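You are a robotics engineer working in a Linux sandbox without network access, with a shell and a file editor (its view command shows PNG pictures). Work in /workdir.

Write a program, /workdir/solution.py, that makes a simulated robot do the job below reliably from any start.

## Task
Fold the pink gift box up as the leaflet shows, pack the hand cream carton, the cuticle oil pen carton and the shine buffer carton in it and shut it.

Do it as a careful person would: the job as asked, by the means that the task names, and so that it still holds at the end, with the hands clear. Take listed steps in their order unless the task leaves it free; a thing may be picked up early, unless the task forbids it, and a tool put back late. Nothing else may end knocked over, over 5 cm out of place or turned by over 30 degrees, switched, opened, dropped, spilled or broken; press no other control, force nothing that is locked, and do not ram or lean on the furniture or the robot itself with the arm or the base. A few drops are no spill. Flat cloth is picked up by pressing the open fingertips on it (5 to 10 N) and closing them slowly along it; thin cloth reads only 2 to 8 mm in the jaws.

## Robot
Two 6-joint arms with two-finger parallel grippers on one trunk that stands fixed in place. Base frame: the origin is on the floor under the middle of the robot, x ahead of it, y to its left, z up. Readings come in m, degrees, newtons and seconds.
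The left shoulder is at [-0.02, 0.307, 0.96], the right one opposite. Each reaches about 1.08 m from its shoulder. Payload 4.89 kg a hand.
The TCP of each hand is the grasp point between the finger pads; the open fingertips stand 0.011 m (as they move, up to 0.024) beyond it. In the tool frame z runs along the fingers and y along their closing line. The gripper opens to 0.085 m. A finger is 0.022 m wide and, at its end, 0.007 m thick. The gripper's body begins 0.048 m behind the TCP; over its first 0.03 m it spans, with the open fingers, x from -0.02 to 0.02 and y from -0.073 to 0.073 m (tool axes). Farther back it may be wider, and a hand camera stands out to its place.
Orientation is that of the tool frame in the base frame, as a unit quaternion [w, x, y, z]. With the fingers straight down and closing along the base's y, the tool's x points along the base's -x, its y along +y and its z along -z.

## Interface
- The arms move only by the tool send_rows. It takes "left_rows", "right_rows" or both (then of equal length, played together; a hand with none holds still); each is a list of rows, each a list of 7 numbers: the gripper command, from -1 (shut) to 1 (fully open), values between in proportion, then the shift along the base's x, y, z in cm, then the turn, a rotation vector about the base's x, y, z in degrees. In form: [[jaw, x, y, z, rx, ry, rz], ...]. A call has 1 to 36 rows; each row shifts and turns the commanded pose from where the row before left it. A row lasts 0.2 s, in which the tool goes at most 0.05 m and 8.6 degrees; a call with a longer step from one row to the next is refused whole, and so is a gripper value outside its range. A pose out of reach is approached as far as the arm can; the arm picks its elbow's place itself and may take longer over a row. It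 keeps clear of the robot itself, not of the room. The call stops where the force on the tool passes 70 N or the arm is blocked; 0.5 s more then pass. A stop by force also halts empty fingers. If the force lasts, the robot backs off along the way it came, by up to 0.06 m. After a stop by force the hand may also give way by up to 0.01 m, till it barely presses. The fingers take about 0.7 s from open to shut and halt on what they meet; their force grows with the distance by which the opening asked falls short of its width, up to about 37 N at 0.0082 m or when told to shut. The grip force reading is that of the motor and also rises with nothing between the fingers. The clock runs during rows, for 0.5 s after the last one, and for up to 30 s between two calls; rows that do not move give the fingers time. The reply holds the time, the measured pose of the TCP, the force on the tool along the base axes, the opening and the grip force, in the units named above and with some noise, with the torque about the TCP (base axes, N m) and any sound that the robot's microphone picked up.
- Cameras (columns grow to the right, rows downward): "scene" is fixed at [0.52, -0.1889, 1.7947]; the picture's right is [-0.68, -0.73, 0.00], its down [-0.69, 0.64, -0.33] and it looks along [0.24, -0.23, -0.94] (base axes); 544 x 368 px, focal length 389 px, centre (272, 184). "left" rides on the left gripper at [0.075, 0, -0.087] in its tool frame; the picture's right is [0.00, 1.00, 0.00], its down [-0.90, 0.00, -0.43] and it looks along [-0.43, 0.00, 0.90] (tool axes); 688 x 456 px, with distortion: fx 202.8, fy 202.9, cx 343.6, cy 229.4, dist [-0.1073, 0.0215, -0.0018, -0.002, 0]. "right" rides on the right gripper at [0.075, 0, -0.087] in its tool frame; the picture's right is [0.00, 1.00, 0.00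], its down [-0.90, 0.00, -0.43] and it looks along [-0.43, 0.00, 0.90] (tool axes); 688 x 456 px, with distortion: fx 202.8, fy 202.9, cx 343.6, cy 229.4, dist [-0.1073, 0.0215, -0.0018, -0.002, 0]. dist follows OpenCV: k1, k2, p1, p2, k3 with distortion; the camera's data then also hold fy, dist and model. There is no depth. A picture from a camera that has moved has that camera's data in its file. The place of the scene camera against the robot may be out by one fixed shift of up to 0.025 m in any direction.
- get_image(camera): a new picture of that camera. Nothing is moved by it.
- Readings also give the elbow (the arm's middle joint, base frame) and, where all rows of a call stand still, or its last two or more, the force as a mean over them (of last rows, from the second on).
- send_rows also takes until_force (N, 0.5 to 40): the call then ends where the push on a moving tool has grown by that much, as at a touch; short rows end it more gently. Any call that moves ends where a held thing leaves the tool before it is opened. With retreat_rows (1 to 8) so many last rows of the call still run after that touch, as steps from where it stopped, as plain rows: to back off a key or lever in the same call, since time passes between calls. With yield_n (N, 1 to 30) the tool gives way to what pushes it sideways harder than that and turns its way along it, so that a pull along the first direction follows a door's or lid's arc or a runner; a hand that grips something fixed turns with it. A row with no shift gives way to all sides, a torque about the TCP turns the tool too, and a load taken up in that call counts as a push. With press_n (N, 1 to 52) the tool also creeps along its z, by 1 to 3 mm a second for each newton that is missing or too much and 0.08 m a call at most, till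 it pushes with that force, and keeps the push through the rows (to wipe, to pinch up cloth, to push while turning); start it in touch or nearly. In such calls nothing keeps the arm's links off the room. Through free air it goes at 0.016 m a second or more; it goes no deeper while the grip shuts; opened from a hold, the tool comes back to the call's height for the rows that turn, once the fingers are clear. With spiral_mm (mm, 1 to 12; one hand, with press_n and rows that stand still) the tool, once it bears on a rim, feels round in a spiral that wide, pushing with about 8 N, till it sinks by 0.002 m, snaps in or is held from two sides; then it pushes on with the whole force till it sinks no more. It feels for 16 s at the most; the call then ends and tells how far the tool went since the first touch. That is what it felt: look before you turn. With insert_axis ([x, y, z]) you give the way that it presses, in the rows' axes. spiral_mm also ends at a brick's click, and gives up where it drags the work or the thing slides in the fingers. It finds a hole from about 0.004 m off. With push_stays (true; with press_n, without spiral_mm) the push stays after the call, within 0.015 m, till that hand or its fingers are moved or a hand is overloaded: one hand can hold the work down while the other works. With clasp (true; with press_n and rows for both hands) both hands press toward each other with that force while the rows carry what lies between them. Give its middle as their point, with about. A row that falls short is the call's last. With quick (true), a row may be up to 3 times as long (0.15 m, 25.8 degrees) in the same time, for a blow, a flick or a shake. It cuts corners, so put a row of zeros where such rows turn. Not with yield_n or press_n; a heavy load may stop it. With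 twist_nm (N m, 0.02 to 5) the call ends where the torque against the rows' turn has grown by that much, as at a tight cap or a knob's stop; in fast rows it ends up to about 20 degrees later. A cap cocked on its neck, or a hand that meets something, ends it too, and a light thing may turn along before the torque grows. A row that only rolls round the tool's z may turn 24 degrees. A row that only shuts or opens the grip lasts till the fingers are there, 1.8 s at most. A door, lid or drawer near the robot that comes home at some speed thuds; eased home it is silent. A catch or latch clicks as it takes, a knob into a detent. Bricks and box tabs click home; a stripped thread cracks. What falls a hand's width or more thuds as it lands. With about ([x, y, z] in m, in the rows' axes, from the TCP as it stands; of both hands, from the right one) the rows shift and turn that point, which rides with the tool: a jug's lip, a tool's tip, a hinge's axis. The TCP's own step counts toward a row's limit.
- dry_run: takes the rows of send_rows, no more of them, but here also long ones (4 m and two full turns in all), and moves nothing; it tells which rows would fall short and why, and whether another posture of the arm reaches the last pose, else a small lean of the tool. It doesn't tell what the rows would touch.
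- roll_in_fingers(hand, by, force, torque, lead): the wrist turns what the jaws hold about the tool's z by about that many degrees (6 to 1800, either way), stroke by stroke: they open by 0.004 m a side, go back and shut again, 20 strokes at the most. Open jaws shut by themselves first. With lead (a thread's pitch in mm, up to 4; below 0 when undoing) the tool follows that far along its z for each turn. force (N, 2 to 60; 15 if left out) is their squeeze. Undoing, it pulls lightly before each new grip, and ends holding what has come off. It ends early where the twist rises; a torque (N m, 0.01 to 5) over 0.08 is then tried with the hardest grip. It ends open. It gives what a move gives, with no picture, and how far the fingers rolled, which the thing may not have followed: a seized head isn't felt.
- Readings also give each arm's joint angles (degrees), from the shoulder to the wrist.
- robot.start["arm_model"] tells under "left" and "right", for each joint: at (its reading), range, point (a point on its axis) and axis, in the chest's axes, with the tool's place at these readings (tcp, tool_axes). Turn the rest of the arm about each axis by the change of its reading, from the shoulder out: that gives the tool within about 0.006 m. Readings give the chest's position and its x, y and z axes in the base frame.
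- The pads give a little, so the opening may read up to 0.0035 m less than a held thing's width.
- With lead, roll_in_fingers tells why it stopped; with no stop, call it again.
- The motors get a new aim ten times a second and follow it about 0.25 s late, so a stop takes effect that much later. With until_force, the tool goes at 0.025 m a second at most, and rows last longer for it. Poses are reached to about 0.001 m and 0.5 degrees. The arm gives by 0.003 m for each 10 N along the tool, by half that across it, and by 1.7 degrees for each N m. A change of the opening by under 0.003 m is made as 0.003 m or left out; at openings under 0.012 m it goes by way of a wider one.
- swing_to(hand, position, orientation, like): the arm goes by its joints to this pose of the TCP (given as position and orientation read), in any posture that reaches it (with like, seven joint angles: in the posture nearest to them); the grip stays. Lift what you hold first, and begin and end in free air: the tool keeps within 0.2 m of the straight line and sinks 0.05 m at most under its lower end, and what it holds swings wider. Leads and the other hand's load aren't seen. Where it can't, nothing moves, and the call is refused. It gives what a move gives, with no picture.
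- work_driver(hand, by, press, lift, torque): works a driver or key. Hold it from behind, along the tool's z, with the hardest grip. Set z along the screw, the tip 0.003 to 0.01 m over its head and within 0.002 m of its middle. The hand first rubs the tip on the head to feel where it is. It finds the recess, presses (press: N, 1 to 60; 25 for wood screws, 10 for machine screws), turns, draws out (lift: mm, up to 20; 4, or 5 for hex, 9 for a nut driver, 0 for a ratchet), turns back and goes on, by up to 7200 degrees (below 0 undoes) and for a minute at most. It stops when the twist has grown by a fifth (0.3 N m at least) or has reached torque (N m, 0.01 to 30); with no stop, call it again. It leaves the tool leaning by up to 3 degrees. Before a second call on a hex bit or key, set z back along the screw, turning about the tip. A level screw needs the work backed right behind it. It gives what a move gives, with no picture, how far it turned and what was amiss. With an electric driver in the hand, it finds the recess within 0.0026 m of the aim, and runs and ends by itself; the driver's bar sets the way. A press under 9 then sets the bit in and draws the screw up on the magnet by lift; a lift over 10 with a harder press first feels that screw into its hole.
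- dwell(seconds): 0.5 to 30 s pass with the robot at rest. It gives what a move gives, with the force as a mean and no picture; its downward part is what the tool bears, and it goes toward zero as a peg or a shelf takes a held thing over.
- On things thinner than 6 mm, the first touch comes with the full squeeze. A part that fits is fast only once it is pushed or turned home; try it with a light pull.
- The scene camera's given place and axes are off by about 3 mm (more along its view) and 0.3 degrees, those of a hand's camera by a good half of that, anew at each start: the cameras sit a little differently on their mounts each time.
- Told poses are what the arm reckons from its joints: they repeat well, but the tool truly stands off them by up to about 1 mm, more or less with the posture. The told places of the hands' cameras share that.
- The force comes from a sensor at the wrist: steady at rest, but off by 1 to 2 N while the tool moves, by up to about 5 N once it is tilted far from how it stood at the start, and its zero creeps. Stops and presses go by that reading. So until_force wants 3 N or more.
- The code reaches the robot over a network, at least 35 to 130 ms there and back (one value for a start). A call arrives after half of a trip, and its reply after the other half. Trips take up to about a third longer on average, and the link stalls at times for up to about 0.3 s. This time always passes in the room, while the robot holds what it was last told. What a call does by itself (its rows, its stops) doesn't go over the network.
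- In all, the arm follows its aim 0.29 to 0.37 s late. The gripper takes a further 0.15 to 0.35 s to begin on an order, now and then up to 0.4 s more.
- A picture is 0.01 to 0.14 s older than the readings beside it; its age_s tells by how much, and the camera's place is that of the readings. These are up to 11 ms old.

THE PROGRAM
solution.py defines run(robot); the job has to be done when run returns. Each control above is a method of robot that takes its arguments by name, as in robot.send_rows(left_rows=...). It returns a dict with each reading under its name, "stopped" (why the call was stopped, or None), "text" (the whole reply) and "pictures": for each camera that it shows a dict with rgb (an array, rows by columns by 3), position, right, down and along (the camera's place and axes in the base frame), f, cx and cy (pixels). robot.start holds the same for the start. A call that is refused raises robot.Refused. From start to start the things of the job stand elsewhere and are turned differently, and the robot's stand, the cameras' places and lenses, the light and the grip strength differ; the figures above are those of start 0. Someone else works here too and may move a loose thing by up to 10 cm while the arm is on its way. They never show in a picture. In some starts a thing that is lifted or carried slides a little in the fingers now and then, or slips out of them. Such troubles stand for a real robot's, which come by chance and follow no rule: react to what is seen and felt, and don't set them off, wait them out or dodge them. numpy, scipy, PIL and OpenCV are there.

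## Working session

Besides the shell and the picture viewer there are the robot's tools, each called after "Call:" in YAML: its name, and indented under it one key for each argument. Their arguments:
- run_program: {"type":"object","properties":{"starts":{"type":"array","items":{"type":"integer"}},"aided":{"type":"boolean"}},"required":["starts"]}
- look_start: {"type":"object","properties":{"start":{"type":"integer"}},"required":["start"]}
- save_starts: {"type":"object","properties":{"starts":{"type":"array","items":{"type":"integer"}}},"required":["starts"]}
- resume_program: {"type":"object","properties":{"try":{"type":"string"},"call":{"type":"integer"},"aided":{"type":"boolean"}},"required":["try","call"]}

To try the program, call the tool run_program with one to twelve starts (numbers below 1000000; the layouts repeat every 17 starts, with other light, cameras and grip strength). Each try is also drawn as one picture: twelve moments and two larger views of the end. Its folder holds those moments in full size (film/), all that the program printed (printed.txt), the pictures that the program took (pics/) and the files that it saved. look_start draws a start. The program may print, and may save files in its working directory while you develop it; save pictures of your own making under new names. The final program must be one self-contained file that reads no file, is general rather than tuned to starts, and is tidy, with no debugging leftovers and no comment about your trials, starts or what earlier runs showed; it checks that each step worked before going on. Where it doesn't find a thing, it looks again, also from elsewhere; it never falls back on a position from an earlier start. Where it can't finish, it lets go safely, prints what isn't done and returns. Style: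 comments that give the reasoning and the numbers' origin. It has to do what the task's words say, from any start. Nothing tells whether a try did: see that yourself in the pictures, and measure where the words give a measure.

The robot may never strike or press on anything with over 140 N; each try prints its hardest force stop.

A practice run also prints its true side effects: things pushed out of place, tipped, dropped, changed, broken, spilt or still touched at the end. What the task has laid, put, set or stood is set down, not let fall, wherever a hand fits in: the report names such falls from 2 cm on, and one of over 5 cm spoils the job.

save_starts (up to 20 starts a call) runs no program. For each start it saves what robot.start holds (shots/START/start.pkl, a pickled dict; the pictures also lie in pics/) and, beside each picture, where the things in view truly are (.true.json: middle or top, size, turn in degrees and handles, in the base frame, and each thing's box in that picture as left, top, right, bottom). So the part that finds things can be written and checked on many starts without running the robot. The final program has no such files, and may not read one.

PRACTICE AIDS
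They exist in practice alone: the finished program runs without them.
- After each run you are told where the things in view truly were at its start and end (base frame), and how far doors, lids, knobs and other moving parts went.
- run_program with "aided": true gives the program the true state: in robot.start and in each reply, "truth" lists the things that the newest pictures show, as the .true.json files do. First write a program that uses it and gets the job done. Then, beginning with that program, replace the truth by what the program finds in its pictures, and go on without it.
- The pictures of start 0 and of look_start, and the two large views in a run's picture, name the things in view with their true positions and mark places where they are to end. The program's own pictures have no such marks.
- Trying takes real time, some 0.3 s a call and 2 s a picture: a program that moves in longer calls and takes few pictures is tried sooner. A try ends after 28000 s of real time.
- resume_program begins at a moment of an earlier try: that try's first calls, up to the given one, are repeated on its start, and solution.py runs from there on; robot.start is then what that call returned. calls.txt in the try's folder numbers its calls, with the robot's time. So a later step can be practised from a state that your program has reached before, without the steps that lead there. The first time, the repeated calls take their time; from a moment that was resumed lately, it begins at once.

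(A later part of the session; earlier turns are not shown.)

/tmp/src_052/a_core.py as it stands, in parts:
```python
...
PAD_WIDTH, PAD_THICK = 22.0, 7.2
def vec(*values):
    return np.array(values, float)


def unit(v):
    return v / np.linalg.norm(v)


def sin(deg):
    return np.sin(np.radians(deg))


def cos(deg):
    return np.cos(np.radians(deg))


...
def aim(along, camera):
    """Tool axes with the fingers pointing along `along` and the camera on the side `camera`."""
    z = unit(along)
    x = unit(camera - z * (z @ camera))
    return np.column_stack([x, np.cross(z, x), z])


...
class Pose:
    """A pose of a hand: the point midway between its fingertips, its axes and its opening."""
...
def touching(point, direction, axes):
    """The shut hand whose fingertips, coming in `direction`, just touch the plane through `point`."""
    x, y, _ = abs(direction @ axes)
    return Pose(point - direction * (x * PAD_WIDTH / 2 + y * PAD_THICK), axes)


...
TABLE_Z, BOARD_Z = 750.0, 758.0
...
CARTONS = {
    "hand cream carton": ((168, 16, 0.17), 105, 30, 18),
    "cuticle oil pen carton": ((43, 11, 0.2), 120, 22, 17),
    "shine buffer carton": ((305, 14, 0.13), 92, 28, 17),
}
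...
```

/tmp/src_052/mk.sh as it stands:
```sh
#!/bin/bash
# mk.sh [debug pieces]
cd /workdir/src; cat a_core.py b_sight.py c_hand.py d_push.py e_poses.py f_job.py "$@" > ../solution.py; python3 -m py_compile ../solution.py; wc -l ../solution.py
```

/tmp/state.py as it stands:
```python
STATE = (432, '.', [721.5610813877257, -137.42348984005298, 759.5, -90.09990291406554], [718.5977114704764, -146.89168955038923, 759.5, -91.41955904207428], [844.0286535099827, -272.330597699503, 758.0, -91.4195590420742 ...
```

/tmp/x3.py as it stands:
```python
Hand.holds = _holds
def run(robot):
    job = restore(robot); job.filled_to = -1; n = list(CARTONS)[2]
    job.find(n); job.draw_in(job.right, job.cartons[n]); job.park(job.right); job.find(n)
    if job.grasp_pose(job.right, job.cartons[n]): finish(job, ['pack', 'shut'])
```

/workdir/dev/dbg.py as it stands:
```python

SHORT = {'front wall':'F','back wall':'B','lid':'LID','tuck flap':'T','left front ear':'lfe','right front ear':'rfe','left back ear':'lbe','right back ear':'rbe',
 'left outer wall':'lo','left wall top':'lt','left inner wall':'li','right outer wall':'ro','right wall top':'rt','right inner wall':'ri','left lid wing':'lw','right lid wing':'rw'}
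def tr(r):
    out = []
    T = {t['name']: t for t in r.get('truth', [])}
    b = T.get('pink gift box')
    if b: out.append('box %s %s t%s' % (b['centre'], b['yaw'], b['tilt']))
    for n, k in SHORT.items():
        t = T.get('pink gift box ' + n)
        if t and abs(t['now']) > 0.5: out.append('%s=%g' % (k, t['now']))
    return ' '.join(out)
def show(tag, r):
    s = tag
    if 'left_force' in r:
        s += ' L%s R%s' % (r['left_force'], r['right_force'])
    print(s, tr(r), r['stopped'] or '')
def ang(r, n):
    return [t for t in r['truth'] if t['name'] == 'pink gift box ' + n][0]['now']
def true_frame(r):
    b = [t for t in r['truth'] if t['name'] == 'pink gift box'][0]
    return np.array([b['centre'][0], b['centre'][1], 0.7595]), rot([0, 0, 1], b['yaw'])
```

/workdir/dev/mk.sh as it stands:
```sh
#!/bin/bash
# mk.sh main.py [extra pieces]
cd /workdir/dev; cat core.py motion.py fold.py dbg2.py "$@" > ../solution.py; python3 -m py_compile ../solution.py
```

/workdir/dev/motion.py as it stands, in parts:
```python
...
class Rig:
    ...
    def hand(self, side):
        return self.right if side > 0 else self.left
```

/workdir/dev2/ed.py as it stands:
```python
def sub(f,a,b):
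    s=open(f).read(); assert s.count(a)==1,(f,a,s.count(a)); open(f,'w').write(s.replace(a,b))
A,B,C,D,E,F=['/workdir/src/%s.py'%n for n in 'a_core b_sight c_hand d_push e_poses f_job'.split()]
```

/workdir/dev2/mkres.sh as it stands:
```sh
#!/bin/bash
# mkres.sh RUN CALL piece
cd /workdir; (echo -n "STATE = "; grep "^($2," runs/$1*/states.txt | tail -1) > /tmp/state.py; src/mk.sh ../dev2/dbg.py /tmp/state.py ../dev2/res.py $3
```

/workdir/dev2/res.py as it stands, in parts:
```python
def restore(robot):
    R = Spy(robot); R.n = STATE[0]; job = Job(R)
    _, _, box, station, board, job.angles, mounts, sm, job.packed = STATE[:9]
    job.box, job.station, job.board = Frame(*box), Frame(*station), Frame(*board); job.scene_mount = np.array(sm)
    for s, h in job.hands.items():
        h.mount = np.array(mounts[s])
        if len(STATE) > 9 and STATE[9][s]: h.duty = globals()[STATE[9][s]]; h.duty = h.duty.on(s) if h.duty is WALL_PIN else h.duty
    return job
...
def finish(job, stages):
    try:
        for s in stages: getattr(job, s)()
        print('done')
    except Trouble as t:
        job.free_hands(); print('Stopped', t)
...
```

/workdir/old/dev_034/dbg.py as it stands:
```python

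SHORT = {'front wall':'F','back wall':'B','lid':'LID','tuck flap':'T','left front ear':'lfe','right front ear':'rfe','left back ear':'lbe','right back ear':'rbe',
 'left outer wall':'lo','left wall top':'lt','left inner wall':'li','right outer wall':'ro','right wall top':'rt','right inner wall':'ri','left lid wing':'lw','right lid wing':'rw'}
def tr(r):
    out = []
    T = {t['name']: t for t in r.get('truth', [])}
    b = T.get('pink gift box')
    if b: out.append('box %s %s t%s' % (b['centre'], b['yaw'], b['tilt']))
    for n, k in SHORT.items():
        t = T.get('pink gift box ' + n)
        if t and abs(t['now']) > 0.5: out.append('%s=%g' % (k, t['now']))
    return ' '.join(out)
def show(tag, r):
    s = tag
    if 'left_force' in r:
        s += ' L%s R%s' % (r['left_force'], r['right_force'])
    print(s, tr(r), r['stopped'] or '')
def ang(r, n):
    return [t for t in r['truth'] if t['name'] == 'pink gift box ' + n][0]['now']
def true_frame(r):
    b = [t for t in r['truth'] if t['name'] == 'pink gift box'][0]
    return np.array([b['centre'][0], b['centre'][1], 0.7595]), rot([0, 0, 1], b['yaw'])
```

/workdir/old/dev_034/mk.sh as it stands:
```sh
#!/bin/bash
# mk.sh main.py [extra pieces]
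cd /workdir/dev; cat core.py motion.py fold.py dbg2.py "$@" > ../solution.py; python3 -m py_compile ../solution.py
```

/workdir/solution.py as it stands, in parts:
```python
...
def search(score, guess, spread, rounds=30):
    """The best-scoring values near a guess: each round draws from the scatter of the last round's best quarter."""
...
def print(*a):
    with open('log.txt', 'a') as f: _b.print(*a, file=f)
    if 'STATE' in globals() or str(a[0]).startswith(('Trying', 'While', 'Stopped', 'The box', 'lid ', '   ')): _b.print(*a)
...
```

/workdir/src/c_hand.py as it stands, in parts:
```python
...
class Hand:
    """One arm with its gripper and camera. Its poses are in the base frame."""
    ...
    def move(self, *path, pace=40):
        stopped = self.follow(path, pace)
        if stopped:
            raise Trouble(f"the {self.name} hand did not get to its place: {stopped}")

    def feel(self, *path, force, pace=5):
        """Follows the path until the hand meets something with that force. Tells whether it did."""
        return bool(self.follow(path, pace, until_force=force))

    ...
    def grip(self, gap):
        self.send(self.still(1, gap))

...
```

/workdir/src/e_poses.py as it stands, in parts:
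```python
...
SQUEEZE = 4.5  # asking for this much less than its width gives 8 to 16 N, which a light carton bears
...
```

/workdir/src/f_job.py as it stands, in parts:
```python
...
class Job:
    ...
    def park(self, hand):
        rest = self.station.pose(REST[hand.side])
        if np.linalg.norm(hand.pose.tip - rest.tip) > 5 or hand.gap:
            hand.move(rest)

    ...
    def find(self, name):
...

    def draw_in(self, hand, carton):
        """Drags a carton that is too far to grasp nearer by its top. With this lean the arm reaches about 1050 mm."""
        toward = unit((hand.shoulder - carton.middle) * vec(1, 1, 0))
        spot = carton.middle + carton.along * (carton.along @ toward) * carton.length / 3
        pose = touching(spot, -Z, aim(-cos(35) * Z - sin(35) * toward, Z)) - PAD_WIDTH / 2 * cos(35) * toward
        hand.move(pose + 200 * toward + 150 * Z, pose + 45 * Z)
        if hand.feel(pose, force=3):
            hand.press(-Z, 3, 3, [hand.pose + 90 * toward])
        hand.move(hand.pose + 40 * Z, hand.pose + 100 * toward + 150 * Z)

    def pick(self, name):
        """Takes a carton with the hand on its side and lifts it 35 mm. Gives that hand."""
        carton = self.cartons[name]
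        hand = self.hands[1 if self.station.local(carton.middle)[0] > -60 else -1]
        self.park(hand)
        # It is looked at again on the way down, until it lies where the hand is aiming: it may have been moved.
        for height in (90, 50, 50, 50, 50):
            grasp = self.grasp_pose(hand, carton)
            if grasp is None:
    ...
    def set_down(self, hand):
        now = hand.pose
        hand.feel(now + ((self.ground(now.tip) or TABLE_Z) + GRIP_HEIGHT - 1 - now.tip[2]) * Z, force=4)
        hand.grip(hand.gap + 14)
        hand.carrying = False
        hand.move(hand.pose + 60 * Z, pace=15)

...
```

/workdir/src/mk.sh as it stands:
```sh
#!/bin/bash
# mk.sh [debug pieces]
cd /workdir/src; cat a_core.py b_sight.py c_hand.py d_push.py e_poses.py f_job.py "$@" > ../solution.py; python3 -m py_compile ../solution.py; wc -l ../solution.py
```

Call:
resume_program:
  try: "055_start122"
  call: 432

```text
start 122: the program ran to its end; ended at 972 s after 10 calls; force stops 0; side effects: gift oil was dropped, not set down; cuticle oil pen carton was let fall 7 cm into its place; picture: runs/058_start122/film.png
truly, at the start (base frame, m): pink gift box middle [0.762, -0.229, 0.759], turned -106.0 degrees; hand cream carton middle [0.828, 0.108, 0.767], turned 171.0 degrees; pink gift box inside top [0.766, -0.23, 0.761], turned -106.0 degrees; cuticle oil pen carton middle [0.751, -0.678, 0.765], turned -97.0 degrees; shine buffer carton middle [0.69, -0.533, 0.766], turned 168.0 degrees; pink gift box left front ear middle [0.715, -0.103, 0.759], turned to -0.0 degrees (shut 90.0, open 0.0); pink gift box right front ear middle [0.654, -0.31, 0.759], turned to -0.0 degrees (shut 90.0, open 0.0); pink gift box front wall middle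 [0.684, -0.206, 0.759], turned to 0.0 degrees (shut 90.0, open 0.0); pink gift box left inner wall middle [0.815, -0.051, 0.759], turned to -0.0 degrees (shut 90.0, open 0.0); pink gift box right inner wall middle [0.71, -0.407, 0.759], turned to -0.0 degrees (shut 90.0, open 0.0); pink gift box left wall top middle [0.805, -0.083, 0.759], turned to -0.0 degrees (shut 90.0, open 0.0); pink gift box left outer wall middle [0.796, -0.115, 0.759], turned to 0.0 degrees (shut 90.0, open 0.0); pink gift box right wall top middle [0.719, -0.376, 0.759], turned to -0.0 degrees (shut 90.0, open 0.0); pink gift box right outer wall middle [0.728, -0.343, 0.759], turned to 0.0 degrees (shut 90.0, open 0.0)
truly, at the end (base frame, m): pink gift box middle [0.721, -0.139, 0.759], turned -90.0 degrees; hand cream carton middle [0.756, -0.139, 0.77], turned -90.0 degrees; pink gift box inside top [0.725, -0.139, 0.761], turned -90.0 degrees; cuticle oil pen carton middle [0.73, -0.14, 0.769], turned 90.0 degrees; shine buffer carton middle [1.042, -0.629, 0.766], turned 168.0 degrees; pink gift box right lid wing middle [0.777, -0.213, 0.875], turned to 97.1 degrees (shut 90.0, open 0.0); pink gift box left lid wing middle [0.778, -0.063, 0.875], turned to 92.3 degrees (shut 90.0, open 0.0); pink gift box left wall top middle [0.722, -0.054, 0.821], turned to 85.1 degrees (shut 90.0, open 0.0); pink gift box tuck flap middle [0.809, -0.139, 0.932], turned to 54.2 degrees (shut 90.0, open 0.0); pink gift box right wall top middle [0.721, -0.224, 0.821], turned to 80.6 degrees (shut 90.0, open 0.0); pink gift box left front ear middle [0.693, -0.053, 0.789], turned to 89.4 degrees (shut 90.0, open 0.0); pink gift box left outer wall middle [0.722, -0.05, 0.79], turned to 89.6 degrees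 (shut 90.0, open 0.0); pink gift box left inner wall middle [0.722, -0.057, 0.791], turned to 94.2 degrees (shut 90.0, open 0.0); pink gift box right outer wall middle [0.721, -0.227, 0.79], turned to 89.6 degrees (shut 90.0, open 0.0); pink gift box left back ear middle [0.751, -0.054, 0.789], turned to 89.4 degrees (shut 90.0, open 0.0); pink gift box right inner wall middle [0.721, -0.22, 0.792], turned to 98.7 degrees (shut 90.0, open 0.0)
truly, parts that move: pink gift box left front ear turns from 90 (shut) to 0 (open) degrees: -0 at the start, -0 to 89.4 on the way, 89.4 at the end; pink gift box right front ear turns from 90 (shut) to 0 (open) degrees: -0 at the start, -0 to -0 on the way, -0 at the end; pink gift box front wall turns from 90 (shut) to 0 (open) degrees: 0 at the start, 0 to 0 on the way, 0 at the end; pink gift box left inner wall turns from 90 (shut) to 0 (open) degrees: -0 at the start, -0 to 94.2 on the way, 94.2 at the end; pink gift box right inner wall turns from 90 (shut) to 0 (open) degrees: -0 at the start, -0 to 98.7 on the way, 98.7 at the end; pink gift box left wall top turns from 90 (shut) to 0 (open) degrees: -0 at the start, -0 to 85.1 on the way, 85.1 at the end; pink gift box left outer wall turns from 90 (shut) to 0 (open) degrees: 0 at the start, 0 to 89.6 on the way, 89.6 at the end; pink gift box right wall top turns from 90 (shut) to 0 (open) degrees: -0 at the start, -0 to 80.6 on the way, 80.6 at the end
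found shine [463. 330.] 0.92
25 up 22 right hand would fall short: row 21, 22, 23, 24, 25, 26, 27, 28, 29 (row 21: joint 6 at its end (1 is at the shoulder); short by 0.007 m and 6.0 degrees; no clear posture reaches the last pose from here)
25 side 11 right hand would fall short: row 16, 17, 18 (row 16: joint 3 at its end (1 is at the shoulder); short by 0.017 m and 0.0 degrees; no clear posture reaches the last pose from here)
25 down 6 right hand would fall short: row 11, 12, 13 (row 11: joint 3 at its end (1 is at the shoulder); short by 0.015 m and 0.0 degrees; no clear posture reaches the last pose from here)
35 up 22 right hand would fall short: row 21, 22, 23, 24, 25, 26, 27, 28, 29 (row 21: joint 6 at its end (1 is at the shoulder); short by 0.006 m and 5.0 degrees; no clear posture reaches the last pose from here)
35 side 11 right hand would fall short: row 17, 18 (row 17: joint 3 at its end (1 is at the shoulder); short by 0.005 m and 0.0 degrees; no clear posture reaches the last pose from here)
35 down 6 right hand would fall short: row 12, 13 (row 12: joint 3 at its end (1 is at the shoulder); short by 0.005 m and 0.0 degrees; no clear posture reaches the last pose from here)
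45 up 22 right hand would fall short: row 21, 22, 23, 24, 25, 26, 27, 28, 29 (row 21: joint 6 at its end (1 is at the shoulder); short by 0.006 m and 5.0 degrees; no clear posture reaches the last pose from here)
45 side 12 right hand would fall short: row 19 (row 19: joint 3 at its end (1 is at the shoulder); short by 0.004 m and 0.0 degrees; no clear posture reaches the last pose from here)
45 down 6 right hand would fall short: row 13 (row 13: joint 3 at its end (1 is at the shoulder); short by 0.003 m and 0.0 degrees; no clear posture reaches the last pose from here)
```

```bash
cd /workdir && python3 - <<'E'
import sys; sys.path.insert(0,'dev2')
from ed import *
sub(F,"        pose = touching(spot, -Z, aim(-cos(35) * Z - sin(35) * toward, Z)) - PAD_WIDTH / 2 * cos(35) * toward\n",
"        pose = Pose(spot, aim(-cos(35) * Z - sin(35) * toward, hand.side * np.cross(Z, toward)))\n")
E
dev2/mkres.sh 055_start122 432 /tmp/x3.py
```

```text
1660 ../solution.py
```

Call:
resume_program:
  try: "055_start122"
  call: 432

```text
start 122: the program ran to its end; ended at 990 s after 7 calls; force stops 0; side effects: gift oil was dropped, not set down; cuticle oil pen carton was let fall 7 cm into its place; picture: runs/059_start122/film.png
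truly, at the start (base frame, m): pink gift box middle [0.762, -0.229, 0.759], turned -106.0 degrees; hand cream carton middle [0.828, 0.108, 0.767], turned 171.0 degrees; pink gift box inside top [0.766, -0.23, 0.761], turned -106.0 degrees; cuticle oil pen carton middle [0.751, -0.678, 0.765], turned -97.0 degrees; shine buffer carton middle [0.69, -0.533, 0.766], turned 168.0 degrees; pink gift box left front ear middle [0.715, -0.103, 0.759], turned to -0.0 degrees (shut 90.0, open 0.0); pink gift box right front ear middle [0.654, -0.31, 0.759], turned to -0.0 degrees (shut 90.0, open 0.0); pink gift box front wall middle [0.684, -0.206, 0.759], turned to 0.0 degrees (shut 90.0, open 0.0); pink gift box left inner wall middle [0.815, -0.051, 0.759], turned to -0.0 degrees (shut 90.0, open 0.0); pink gift box right inner wall middle [0.71, -0.407, 0.759], turned to -0.0 degrees (shut 90.0, open 0.0); pink gift box left wall top middle [0.805, -0.083, 0.759], turned to -0.0 degrees (shut 90.0, open 0.0); pink gift box left outer wall middle [0.796, -0.115, 0.759], turned to 0.0 degrees (shut 90.0, open 0.0); pink gift box right wall top middle [0.719, -0.376, 0.759], turned to -0.0 degrees (shut 90.0, open 0.0); pink gift box right outer wall middle [0.728, -0.343, 0.759], turned to 0.0 degrees (shut 90.0, open 0.0)
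truly, at the end (base frame, m): pink gift box middle [0.721, -0.139, 0.759], turned -90.0 degrees; hand cream carton middle [0.756, -0.139, 0.77], turned -90.0 degrees; pink gift box inside top [0.725, -0.139, 0.761], turned -90.0 degrees; cuticle oil pen carton middle [0.73, -0.14, 0.769], turned 90.0 degrees; shine buffer carton middle [1.043, -0.629, 0.766], turned 168.0 degrees; pink gift box right lid wing middle [0.777, -0.213, 0.875], turned to 97.1 degrees (shut 90.0, open 0.0); pink gift box left lid wing middle [0.778, -0.063, 0.875], turned to 92.3 degrees (shut 90.0, open 0.0); pink gift box left wall top middle [0.722, -0.054, 0.821], turned to 85.1 degrees (shut 90.0, open 0.0); pink gift box tuck flap middle [0.809, -0.139, 0.932], turned to 54.2 degrees (shut 90.0, open 0.0); pink gift box right wall top middle [0.721, -0.224, 0.821], turned to 80.6 degrees (shut 90.0, open 0.0); pink gift box left front ear middle [0.693, -0.053, 0.789], turned to 89.4 degrees (shut 90.0, open 0.0); pink gift box left outer wall middle [0.722, -0.05, 0.79], turned to 89.6 degrees (shut 90.0, open 0.0); pink gift box left inner wall middle [0.722, -0.057, 0.791], turned to 94.2 degrees (shut 90.0, open 0.0); pink gift box right outer wall middle [0.721, -0.227, 0.79], turned to 89.6 degrees (shut 90.0, open 0.0); pink gift box left back ear middle [0.751, -0.054, 0.789], turned to 89.4 degrees (shut 90.0, open 0.0); pink gift box right inner wall middle [0.721, -0.22, 0.792], turned to 98.7 degrees (shut 90.0, open 0.0)
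truly, parts that move: pink gift box left front ear turns from 90 (shut) to 0 (open) degrees: -0 at the start, -0 to 89.4 on the way, 89.4 at the end; pink gift box right front ear turns from 90 (shut) to 0 (open) degrees: -0 at the start, -0 to -0 on the way, -0 at the end; pink gift box front wall turns from 90 (shut) to 0 (open) degrees: 0 at the start, 0 to 90.1 on the way, 90.1 at the end; pink gift box left inner wall turns from 90 (shut) to 0 (open) degrees: -0 at the start, -0 to 94.2 on the way, 94.2 at the end; pink gift box right inner wall turns from 90 (shut) to 0 (open) degrees: -0 at the start, -0 to 98.7 on the way, 98.7 at the end; pink gift box left wall top turns from 90 (shut) to 0 (open) degrees: -0 at the start, -0 to 85.1 on the way, 85.1 at the end; pink gift box left outer wall turns from 90 (shut) to 0 (open) degrees: 0 at the start, 0 to 89.6 on the way, 89.6 at the end; pink gift box right wall top turns from 90 (shut) to 0 (open) degrees: -0 at the start, -0 to 80.6 on the way, 80.6 at the end
found shine [463. 330.] 0.92
  stop 10 (right hand): the force on the tool changed by  #435
found shine [463. 331.] 0.93
```

```bash
cd /workdir && python3 - <<'E'
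import sys; sys.path.insert(0,'dev2')
from ed import *
s=open(F).read()
a=s.index('    def draw_in(self'); b=s.index('    def pick(')
s=s[:a]+'''    def draw_in(self, hand, carton):
        """Slides a carton nearer: by its near end, or from behind if it lies across. This lean reaches 1050 mm."""
        toward = unit((hand.shoulder - carton.middle) * vec(1, 1, 0))
        lengthwise = abs(carton.along @ toward) > cos(40)
        way = carton.axes[:, 0 if lengthwise else 1]
        way = way * np.sign(way @ toward)
        spot = carton.middle + way * (carton.length / 4 if lengthwise else -carton.width / 2 - 28)
        pose = Pose(vec(*spot[:2], BOARD_Z + 9), aim(-cos(38) * Z - sin(38) * way, way), 55)
        hand.move(pose + 200 * toward + 150 * Z, pose + 45 * Z)
        hand.feel(pose, force=5)
        if lengthwise:
            hand.grip(carton.width - SQUEEZE)
        hand.feel(hand.pose + 110 * way, force=10)
        hand.grip(55)
        hand.move(hand.pose + 40 * Z, hand.pose + 100 * toward + 150 * Z)

'''+s[b:]
open(F,'w').write(s)
E
cat > /tmp/x3.py <<'E'
Hand.holds = _holds
def run(robot):
    job = restore(robot); job.filled_to = -1; n = list(CARTONS)[2]
    job.find(n); job.draw_in(job.right, job.cartons[n]); job.park(job.right); job.find(n)
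    h = job.pick(n); d = vec(cos(-9), sin(-9), 0); p = h.shoulder + 900 * d
    h.move(Pose(vec(*p[:2], BOARD_Z + 45), aim(-cos(18) * Z + sin(18) * np.cross(Z, d), -np.cross(Z, d)), h.gap), pace=25); job.set_down(h)
    q = Pose(vec(*(p - 40 * d)[:2], BOARD_Z + 7), aim(-cos(25) * Z + sin(25) * d, -d), 50)
    h.move(q + 60 * Z, q); h.move(q + 95 * d, pace=6); h.move(h.pose - 50 * d + 80 * Z); job.park(h)
    finish(job, ['pack', 'shut'])
E
awk 'length>120' src/*.py; dev2/mkres.sh 055_start122 432 /tmp/x3.py
```

```text
1670 ../solution.py
```

Call:
resume_program:
  try: "055_start122"
  call: 432

```text
start 122: the program crashed; ended at 1006 s after 19 calls; force stops 0; side effects: gift oil was dropped, not set down; cuticle oil pen carton was let fall 7 cm into its place; picture: runs/060_start122/film.png
truly, at the start (base frame, m): pink gift box middle [0.762, -0.229, 0.759], turned -106.0 degrees; hand cream carton middle [0.828, 0.108, 0.767], turned 171.0 degrees; pink gift box inside top [0.766, -0.23, 0.761], turned -106.0 degrees; cuticle oil pen carton middle [0.751, -0.678, 0.765], turned -97.0 degrees; shine buffer carton middle [0.69, -0.533, 0.766], turned 168.0 degrees; pink gift box left front ear middle [0.715, -0.103, 0.759], turned to -0.0 degrees (shut 90.0, open 0.0); pink gift box right front ear middle [0.654, -0.31, 0.759], turned to -0.0 degrees (shut 90.0, open 0.0); pink gift box front wall middle [0.684, -0.206, 0.759], turned to 0.0 degrees (shut 90.0, open 0.0); pink gift box left inner wall middle [0.815, -0.051, 0.759], turned to -0.0 degrees (shut 90.0, open 0.0); pink gift box right inner wall middle [0.71, -0.407, 0.759], turned to -0.0 degrees (shut 90.0, open 0.0); pink gift box left wall top middle [0.805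, -0.083, 0.759], turned to -0.0 degrees (shut 90.0, open 0.0); pink gift box left outer wall middle [0.796, -0.115, 0.759], turned to 0.0 degrees (shut 90.0, open 0.0); pink gift box right wall top middle [0.719, -0.376, 0.759], turned to -0.0 degrees (shut 90.0, open 0.0); pink gift box right outer wall middle [0.728, -0.343, 0.759], turned to 0.0 degrees (shut 90.0, open 0.0)
truly, at the end (base frame, m): pink gift box middle [0.721, -0.139, 0.759], turned -90.0 degrees; hand cream carton middle [0.756, -0.139, 0.77], turned -90.0 degrees; pink gift box inside top [0.725, -0.139, 0.761], turned -90.0 degrees; cuticle oil pen carton middle [0.73, -0.14, 0.769], turned 90.0 degrees; shine buffer carton middle [1.015, -0.612, 0.766], turned 167.0 degrees; pink gift box left lid wing middle [0.778, -0.063, 0.875], turned to 92.3 degrees (shut 90.0, open 0.0); pink gift box left wall top middle [0.722, -0.054, 0.821], turned to 85.1 degrees (shut 90.0, open 0.0); pink gift box left outer wall middle [0.722, -0.05, 0.79], turned to 89.6 degrees (shut 90.0, open 0.0); pink gift box left inner wall middle [0.722, -0.057, 0.791], turned to 94.2 degrees (shut 90.0, open 0.0); pink gift box tuck flap middle [0.809, -0.14, 0.932], turned to 54.2 degrees (shut 90.0, open 0.0); client towel middle [1.048, -0.796, 0.779], its own corners [[0.952, -0.842, 0.753], [1.07, -0.772, 0.753], [1.193, -0.757, 0.753], [0.944, -0.819, 0.779]], 19% lying open; pink gift box lid middle [0.797, -0.139, 0.864], turned to -28.9 degrees (shut 90.0, open 0.0); pink gift box front wall middle [0.67, -0.138, 0.79], turned to 90.1 degrees (shut 90.0, open 0.0); pink gift box back wall middle [0.773, -0.139, 0.79], turned to 90.0 degrees (shut 90.0, open 0.0); pink gift box right lid wing middle [0.777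, -0.214, 0.875], turned to 97.1 degrees (shut 90.0, open 0.0); gift board middle [0.851, -0.274, 0.754], turned -92.0 degrees
truly, parts that move: pink gift box left front ear turns from 90 (shut) to 0 (open) degrees: -0 at the start, -0 to 89.4 on the way, 89.4 at the end; pink gift box right front ear turns from 90 (shut) to 0 (open) degrees: -0 at the start, -0 to -0 on the way, -0 at the end; pink gift box front wall turns from 90 (shut) to 0 (open) degrees: 0 at the start, 0 to 90.1 on the way, 90.1 at the end; pink gift box left inner wall turns from 90 (shut) to 0 (open) degrees: -0 at the start, -0 to 94.2 on the way, 94.2 at the end; pink gift box right inner wall turns from 90 (shut) to 0 (open) degrees: -0 at the start, -0 to 98.7 on the way, 98.7 at the end; pink gift box left wall top turns from 90 (shut) to 0 (open) degrees: -0 at the start, -0 to 85.1 on the way, 85.1 at the end; pink gift box left outer wall turns from 90 (shut) to 0 (open) degrees: 0 at the start, 0 to 89.6 on the way, 89.6 at the end; pink gift box right wall top turns from 90 (shut) to 0 (open) degrees: -0 at the start, -0 to 80.6 on the way, 80.6 at the end
found shine [463. 330.] 0.92
  stop 8 (right hand): the force on the tool changed by a #437
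found shine [449. 308.] 0.93
  stop 4 (right hand): the force on the tool changed by a #449
Traceback (most recent call last):
  File "solution.py", line 1666, in run
    h = job.pick(n); d = vec(cos(-9), sin(-9), 0); p = h.shoulder + 900 * d
  File "solution.py", line 1077, in pick
    raise Trouble(f"the {name} was out of reach and had to be drawn nearer")
<run_path>.Trouble: the shine buffer carton was out of reach and had to be drawn nearer
```

```bash
cd /workdir && python3 - <<'E'
import sys; sys.path.insert(0,'dev2')
from ed import *
sub(F,'''        spot = carton.middle + way * (carton.length / 4 if lengthwise else -carton.width / 2 - 28)
        pose = Pose(vec(*spot[:2], BOARD_Z + 9), aim(-cos(38) * Z - sin(38) * way, way), 55)
''','''        # The tips' lower corners keep 3 mm off the board; closing takes them 4 mm further down.
        offset = way * carton.length / 4 + 4 * Z if lengthwise else -way * (carton.width / 2 + 28)
        pose = Pose(vec(*carton.middle[:2], BOARD_Z + 10) + offset, aim(-cos(38) * Z - sin(38) * way, way), 55)
''')
E
awk 'length>120' src/*.py; dev2/mkres.sh 055_start122 432 /tmp/x3.py; cp /tmp/x3.py dev2/x_far.py
```

```text
1671 ../solution.py
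```

Call:
resume_program:
  try: "055_start122"
  call: 432

```text
start 122: the program ran to its end; ended at 1177 s after 95 calls; force stops 0; side effects: gift oil was dropped, not set down; cuticle oil pen carton was let fall 7 cm into its place; picture: runs/061_start122/film.png
truly, at the start (base frame, m): pink gift box middle [0.762, -0.229, 0.759], turned -106.0 degrees; hand cream carton middle [0.828, 0.108, 0.767], turned 171.0 degrees; pink gift box inside top [0.766, -0.23, 0.761], turned -106.0 degrees; cuticle oil pen carton middle [0.751, -0.678, 0.765], turned -97.0 degrees; shine buffer carton middle [0.69, -0.533, 0.766], turned 168.0 degrees; pink gift box left front ear middle [0.715, -0.103, 0.759], turned to -0.0 degrees (shut 90.0, open 0.0); pink gift box right front ear middle [0.654, -0.31, 0.759], turned to -0.0 degrees (shut 90.0, open 0.0); pink gift box front wall middle [0.684, -0.206, 0.759], turned to 0.0 degrees (shut 90.0, open 0.0); pink gift box left inner wall middle [0.815, -0.051, 0.759], turned to -0.0 degrees (shut 90.0, open 0.0); pink gift box right inner wall middle [0.71, -0.407, 0.759], turned to -0.0 degrees (shut 90.0, open 0.0); pink gift box left wall top middle [0.805, -0.083, 0.759], turned to -0.0 degrees (shut 90.0, open 0.0); pink gift box left outer wall middle [0.796, -0.115, 0.759], turned to 0.0 degrees (shut 90.0, open 0.0); pink gift box right wall top middle [0.719, -0.376, 0.759], turned to -0.0 degrees (shut 90.0, open 0.0); pink gift box right outer wall middle [0.728, -0.343, 0.759], turned to 0.0 degrees (shut 90.0, open 0.0)
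truly, at the end (base frame, m): pink gift box left wall top middle [0.723, -0.054, 0.821], turned to 85.1 degrees (shut 90.0, open 0.0); pink gift box right wall top middle [0.721, -0.224, 0.821], turned to 80.6 degrees (shut 90.0, open 0.0); pink gift box left outer wall middle [0.723, -0.051, 0.79], turned to 89.6 degrees (shut 90.0, open 0.0); pink gift box left lid wing middle [0.724, -0.063, 0.796], turned to 92.2 degrees (shut 90.0, open 0.0); pink gift box left inner wall middle [0.723, -0.058, 0.791], turned to 94.2 degrees (shut 90.0, open 0.0); pink gift box right outer wall middle [0.721, -0.228, 0.79], turned to 89.6 degrees (shut 90.0, open 0.0); pink gift box right inner wall middle [0.721, -0.221, 0.792], turned to 98.6 degrees (shut 90.0, open 0.0); pink gift box right lid wing middle [0.723, -0.214, 0.796], turned to 97.1 degrees (shut 90.0, open 0.0); gift board middle [0.851, -0.274, 0.754], turned -92.0 degrees; pink gift box lid middle [0.723, -0.139, 0.818], turned to 91.5 degrees (shut 90.0, open 0.0); pink gift box front wall middle [0.67, -0.139, 0.79], turned to 89.3 degrees (shut 90.0, open 0.0); pink gift box tuck flap middle [0.673, -0.139, 0.789], turned to 88.1 degrees (shut 90.0, open 0.0); pink gift box back wall middle [0.773, -0.14, 0.79], turned to 91.1 degrees (shut 90.0, open 0.0)
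truly, parts that move: pink gift box left front ear turns from 90 (shut) to 0 (open) degrees: -0 at the start, -0 to 89.8 on the way, 89.8 at the end; pink gift box right front ear turns from 90 (shut) to 0 (open) degrees: -0 at the start, -0 to 89.5 on the way, 89.5 at the end; pink gift box front wall turns from 90 (shut) to 0 (open) degrees: 0 at the start, 0 to 90.1 on the way, 89.3 at the end; pink gift box left inner wall turns from 90 (shut) to 0 (open) degrees: -0 at the start, -0 to 94.2 on the way, 94.2 at the end; pink gift box right inner wall turns from 90 (shut) to 0 (open) degrees: -0 at the start, -0 to 98.7 on the way, 98.6 at the end; pink gift box left wall top turns from 90 (shut) to 0 (open) degrees: -0 at the start, -0 to 85.1 on the way, 85.1 at the end; pink gift box left outer wall turns from 90 (shut) to 0 (open) degrees: 0 at the start, 0 to 90.3 on the way, 89.6 at the end; pink gift box right wall top turns from 90 (shut) to 0 (open) degrees: -0 at the start, -0 to 80.6 on the way, 80.6 at the end
found shine [463. 330.] 0.92
found shine [444. 233.] 0.97
found shine [408. 313.] 0.94
Trying to pack the shine buffer carton: the shine buffer carton was out of reach and had to be drawn nearer.
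pack the shine buffer carton #476 t1054 (722,-138,-90.1) F 90 B 89 LID -28 T 56 lfe 90 rfe 88 lbe 90 rbe 94 lo 90 lt 87 li 85 ro 87 rt 77 ri 74 lw 113 rw 78
found shine [403. 214.] 0.97
 inhand shine [-0.1  0.   0. ] 0.49
put shine {'hand ': 30.0, 'cutic': 22.0, 'shine': 28.7}
. #501 t1096 (722,-138,-90.1)
lower the lid #511 t1132 (722,-139,-90.5) LID 39
shut the lid #524 t1166 (722,-139,-90.5) LID 100 T 89
lid 89.3
done
```

```bash
cd /workdir; src/mk.sh; awk 'length>120' solution.py; python3 -m pyflakes solution.py 2>&1 | head; python3 - <<'E'
import ast,re
s=open('/workdir/solution.py').read(); t=ast.parse(s)
names={n.name for n in ast.walk(t) if isinstance(n,(ast.FunctionDef,ast.ClassDef))}|{n.id for n in ast.walk(t) if isinstance(n,ast.Name) and isinstance(n.ctx,ast.Store)}|{n.attr for n in ast.walk(t) if isinstance(n,ast.Attribute) and isinstance(n.ctx,ast.Store)}
print('used once:',[n for n in names if len(re.findall(r'\b'+n+r'\b',s))<2])
print([l for l in s.splitlines() if re.search(r'truth|open\(|trial|debug|pickle|\brun \d',l)])
print([(x,x%17) for x in (3401,3405,3406,3408,3411,3412,3414,5104,5107,5113,5116,5110)])
E
```

```text
1557 ../solution.py
python3.13: No module named pyflakes
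used once: ['run', '__add__', '__sub__']
[]
[(3401, 1), (3405, 5), (3406, 6), (3408, 8), (3411, 11), (3412, 12), (3414, 14), (5104, 4), (5107, 7), (5113, 13), (5116, 16), (5110, 10)]
```

Call:
run_program:
  starts: [3401,3405,3406,3408,3411,3412,3414,5104,5107,5113,5116,5110]

```text
start 3401: the program ran to its end; ended at 940 s after 403 calls; force stops 0; side effects: none; picture: runs/062_start3401/film.png
truly, at the start (base frame, m): pink gift box middle [0.765, -0.328, 0.759], turned -106.0 degrees; hand cream carton middle [0.758, 0.014, 0.767], turned -135.0 degrees; pink gift box inside top [0.769, -0.33, 0.761], turned -106.0 degrees; cuticle oil pen carton middle [0.693, -0.696, 0.766], turned 177.0 degrees; shine buffer carton middle [0.894, -0.61, 0.766], turned 106.0 degrees; pink gift box left front ear middle [0.716, -0.203, 0.759], turned to -0.0 degrees (shut 90.0, open 0.0); pink gift box right front ear middle [0.658, -0.41, 0.759], turned to -0.0 degrees (shut 90.0, open 0.0); pink gift box left inner wall middle [0.815, -0.15, 0.759], turned to -0.0 degrees (shut 90.0, open 0.0); pink gift box right inner wall middle [0.714, -0.507, 0.759], turned to -0.0 degrees (shut 90.0, open 0.0); pink gift box left wall top middle [0.806, -0.181, 0.759], turned to -0.0 degrees (shut 90.0, open 0.0); pink gift box right wall top middle [0.723, -0.476, 0.759], turned to -0.0 degrees (shut 90.0, open 0.0); pink gift box left outer wall middle [0.797, -0.214, 0.759], turned to 0.0 degrees (shut 90.0, open 0.0); pink gift box right outer wall middle [0.733, -0.443, 0.759], turned to 0.0 degrees (shut 90.0, open 0.0); pink gift box front wall middle [0.686, -0.306, 0.759], turned to 0.0 degrees (shut 90.0, open 0.0)
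truly, at the end (base frame, m): pink gift box left wall top middle [0.73, -0.055, 0.821], turned to 86.6 degrees (shut 90.0, open 0.0); pink gift box right wall top middle [0.73, -0.226, 0.821], turned to 83.2 degrees (shut 90.0, open 0.0); pink gift box left outer wall middle [0.73, -0.052, 0.79], turned to 89.5 degrees (shut 90.0, open 0.0); gift board middle [0.842, -0.35, 0.754], turned -91.0 degrees; pink gift box left lid wing middle [0.731, -0.066, 0.796], turned to 96.2 degrees (shut 90.0, open 0.0); pink gift box left inner wall middle [0.73, -0.059, 0.791], turned to 92.7 degrees (shut 90.0, open 0.0); pink gift box right outer wall middle [0.73, -0.229, 0.79], turned to 89.6 degrees (shut 90.0, open 0.0); pink gift box right inner wall middle [0.73, -0.222, 0.792], turned to 96.0 degrees (shut 90.0, open 0.0); pink gift box right lid wing middle [0.731, -0.215, 0.796], turned to 95.7 degrees (shut 90.0, open 0.0); pink gift box lid middle [0.73, -0.14, 0.818], turned to 91.5 degrees (shut 90.0, open 0.0); pink gift box front wall middle [0.678, -0.14, 0.79], turned to 89.3 degrees (shut 90.0, open 0.0); pink gift box back wall middle [0.781, -0.14, 0.79], turned to 91.1 degrees (shut 90.0, open 0.0)
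truly, parts that move: pink gift box left front ear turns from 90 (shut) to 0 (open) degrees: -0 at the start, -12.5 to 90 on the way, 89.5 at the end; pink gift box right front ear turns from 90 (shut) to 0 (open) degrees: -0 at the start, -12.5 to 90 on the way, 89.4 at the end; pink gift box left inner wall turns from 90 (shut) to 0 (open) degrees: -0 at the start, -0.1 to 106.6 on the way, 92.7 at the end; pink gift box right inner wall turns from 90 (shut) to 0 (open) degrees: -0 at the start, -0 to 107.4 on the way, 96 at the end; pink gift box left wall top turns from 90 (shut) to 0 (open) degrees: -0 at the start, -0.1 to 87.3 on the way, 86.6 at the end; pink gift box right wall top turns from 90 (shut) to 0 (open) degrees: -0 at the start, -0 to 83.9 on the way, 83.2 at the end; pink gift box left outer wall turns from 90 (shut) to 0 (open) degrees: 0 at the start, 0 to 90.4 on the way, 89.5 at the end; pink gift box right outer wall turns from 90 (shut) to 0 (open) degrees: 0 at the start, 0 to 90.4 on the way, 89.6 at the end
The box is folded, packed and shut.

start 3405: the program ran to its end; ended at 1011 s after 461 calls; force stops 0; side effects: none; picture: runs/062_start3405/film.png
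truly, at the start (base frame, m): pink gift box middle [0.774, -0.352, 0.759], turned -105.0 degrees; hand cream carton middle [0.687, 0.087, 0.767], turned -51.0 degrees; pink gift box inside top [0.778, -0.353, 0.761], turned -105.0 degrees; cuticle oil pen carton middle [0.732, -0.645, 0.766], turned 151.0 degrees; shine buffer carton middle [0.874, -0.678, 0.766], turned -35.0 degrees; pink gift box right front ear middle [0.669, -0.435, 0.759], turned to -0.0 degrees (shut 90.0, open 0.0); pink gift box left front ear middle [0.724, -0.227, 0.759], turned to -0.0 degrees (shut 90.0, open 0.0); pink gift box front wall middle [0.695, -0.331, 0.759], turned to 0.0 degrees (shut 90.0, open 0.0); pink gift box right inner wall middle [0.726, -0.532, 0.759], turned to -0.0 degrees (shut 90.0, open 0.0); pink gift box right wall top middle [0.735, -0.5, 0.759], turned to -0.0 degrees (shut 90.0, open 0.0); pink gift box left inner wall middle [0.822, -0.173, 0.759], turned to -0.0 degrees (shut 90.0, open 0.0); pink gift box right outer wall middle [0.744, -0.467, 0.759], turned to 0.0 degrees (shut 90.0, open 0.0); pink gift box left wall top middle [0.814, -0.204, 0.759], turned to -0.0 degrees (shut 90.0, open 0.0); pink gift box left outer wall middle [0.805, -0.237, 0.759], turned to 0.0 degrees (shut 90.0, open 0.0)
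truly, at the end (base frame, m): pink gift box right wall top middle [0.739, -0.235, 0.821], turned to 85.7 degrees (shut 90.0, open 0.0); pink gift box left wall top middle [0.732, -0.065, 0.821], turned to 84.3 degrees (shut 90.0, open 0.0); pink gift box right outer wall middle [0.739, -0.238, 0.79], turned to 89.6 degrees (shut 90.0, open 0.0); pink gift box right inner wall middle [0.739, -0.231, 0.791], turned to 93.6 degrees (shut 90.0, open 0.0); pink gift box right lid wing middle [0.74, -0.224, 0.796], turned to 98.1 degrees (shut 90.0, open 0.0); pink gift box left outer wall middle [0.731, -0.061, 0.79], turned to 89.6 degrees (shut 90.0, open 0.0); pink gift box left inner wall middle [0.732, -0.069, 0.792], turned to 95.0 degrees (shut 90.0, open 0.0); gift board middle [0.845, -0.29, 0.754], turned -92.0 degrees; pink gift box lid middle [0.736, -0.15, 0.818], turned to 91.5 degrees (shut 90.0, open 0.0); pink gift box front wall middle [0.684, -0.152, 0.79], turned to 89.3 degrees (shut 90.0, open 0.0); pink gift box tuck flap middle [0.687, -0.152, 0.789], turned to 88.1 degrees (shut 90.0, open 0.0); pink gift box back wall middle [0.786, -0.148, 0.79], turned to 91.1 degrees (shut 90.0, open 0.0)
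truly, parts that move: pink gift box right front ear turns from 90 (shut) to 0 (open) degrees: -0 at the start, -16.4 to 90 on the way, 89.4 at the end; pink gift box left front ear turns from 90 (shut) to 0 (open) degrees: -0 at the start, -16.4 to 90 on the way, 89.7 at the end; pink gift box front wall turns from 90 (shut) to 0 (open) degrees: 0 at the start, -2.9 to 143.9 on the way, 89.3 at the end; pink gift box right inner wall turns from 90 (shut) to 0 (open) degrees: -0 at the start, -0 to 106.5 on the way, 93.6 at the end; pink gift box right wall top turns from 90 (shut) to 0 (open) degrees: -0 at the start, -0 to 98.2 on the way, 85.7 at the end; pink gift box left inner wall turns from 90 (shut) to 0 (open) degrees: -0 at the start, -0 to 110.3 on the way, 95 at the end; pink gift box right outer wall turns from 90 (shut) to 0 (open) degrees: 0 at the start, 0 to 90.4 on the way, 89.6 at the end; pink gift box left wall top turns from 90 (shut) to 0 (open) degrees: -0 at the start, -0.3 to 85.6 on the way, 84.3 at the end
Trying to pack the cuticle oil pen carton: the right hand did not get to its place: stopped in row 8 (right hand): the held thing left the tool; the commanded pose is now the measured one.
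Trying to pack the cuticle oil pen carton: the right hand did not get to its place: stopped in row 11 (right hand): the held thing left the tool; the commanded pose is now the measured one.
Trying to pack the cuticle oil pen carton: the right hand did not get to its place: stopped in row 11 (right hand): the held thing left the tool; the commanded pose is now the measured one.
The box is folded, packed and shut.

start 3406: the program ran to its end; ended at 971 s after 406 calls; force stops 0; side effects: none; picture: runs/062_start3406/film.png
truly, at the start (base frame, m): pink gift box middle [0.819, -0.269, 0.759], turned -49.0 degrees; hand cream carton middle [0.68, 0.028, 0.767], turned -126.0 degrees; pink gift box inside top [0.822, -0.267, 0.761], turned -49.0 degrees; cuticle oil pen carton middle [0.803, -0.619, 0.766], turned 71.0 degrees; shine buffer carton middle [0.679, -0.686, 0.766], turned -43.0 degrees; pink gift box left inner wall middle [0.696, -0.129, 0.759], turned to -0.0 degrees (shut 90.0, open 0.0); pink gift box left wall top middle [0.718, -0.154, 0.759], turned to -0.0 degrees (shut 90.0, open 0.0); pink gift box left outer wall middle [0.74, -0.18, 0.759], turned to 0.0 degrees (shut 90.0, open 0.0); pink gift box left front ear middle [0.687, -0.241, 0.759], turned to -0.0 degrees (shut 90.0, open 0.0); pink gift box left back ear middle [0.809, -0.136, 0.759], turned to 0.0 degrees (shut 90.0, open 0.0)
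truly, at the end (base frame, m): pink gift box left wall top middle [0.724, -0.054, 0.821], turned to 84.2 degrees (shut 90.0, open 0.0); pink gift box right wall top middle [0.731, -0.224, 0.82], turned to 94.0 degrees (shut 90.0, open 0.0); pink gift box left outer wall middle [0.724, -0.05, 0.79], turned to 89.6 degrees (shut 90.0, open 0.0); pink gift box left inner wall middle [0.724, -0.057, 0.792], turned to 95.1 degrees (shut 90.0, open 0.0); pink gift box left lid wing middle [0.726, -0.065, 0.796], turned to 98.7 degrees (shut 90.0, open 0.0); gift board middle [0.85, -0.326, 0.754], turned -89.0 degrees; pink gift box right outer wall middle [0.731, -0.227, 0.79], turned to 89.6 degrees (shut 90.0, open 0.0); pink gift box right lid wing middle [0.732, -0.212, 0.796], turned to 98.5 degrees (shut 90.0, open 0.0); pink gift box right inner wall middle [0.731, -0.22, 0.79], turned to 85.3 degrees (shut 90.0, open 0.0); pink gift box lid middle [0.728, -0.139, 0.818], turned to 91.5 degrees (shut 90.0, open 0.0); pink gift box front wall middle [0.676, -0.141, 0.79], turned to 89.3 degrees (shut 90.0, open 0.0); pink gift box back wall middle [0.778, -0.137, 0.79], turned to 91.1 degrees (shut 90.0, open 0.0)
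truly, parts that move: pink gift box left inner wall turns from 90 (shut) to 0 (open) degrees: -0 at the start, -0 to 110 on the way, 95.1 at the end; pink gift box left wall top turns from 90 (shut) to 0 (open) degrees: -0 at the start, -0.2 to 84.6 on the way, 84.2 at the end; pink gift box left outer wall turns from 90 (shut) to 0 (open) degrees: 0 at the start, 0 to 90.4 on the way, 89.6 at the end; pink gift box left front ear turns from 90 (shut) to 0 (open) degrees: -0 at the start, -21.4 to 90 on the way, 89.7 at the end; pink gift box left back ear turns from 90 (shut) to 0 (open) degrees: 0 at the start, -25.3 to 90 on the way, 89.7 at the end; pink gift box right front ear turns from 90 (shut) to 0 (open) degrees: -0 at the start, -21.4 to 90 on the way, 89.4 at the end; pink gift box front wall turns from 90 (shut) to 0 (open) degrees: 0 at the start, -3 to 145.8 on the way, 89.3 at the end; pink gift box right outer wall turns from 90 (shut) to 0 (open) degrees: 0 at the start, 0 to 90.4 on the way, 89.6 at the end
The box is folded, packed and shut.

start 3408: the program ran to its end; ended at 943 s after 403 calls; force stops 0; side effects: none; picture: runs/062_start3408/film.png
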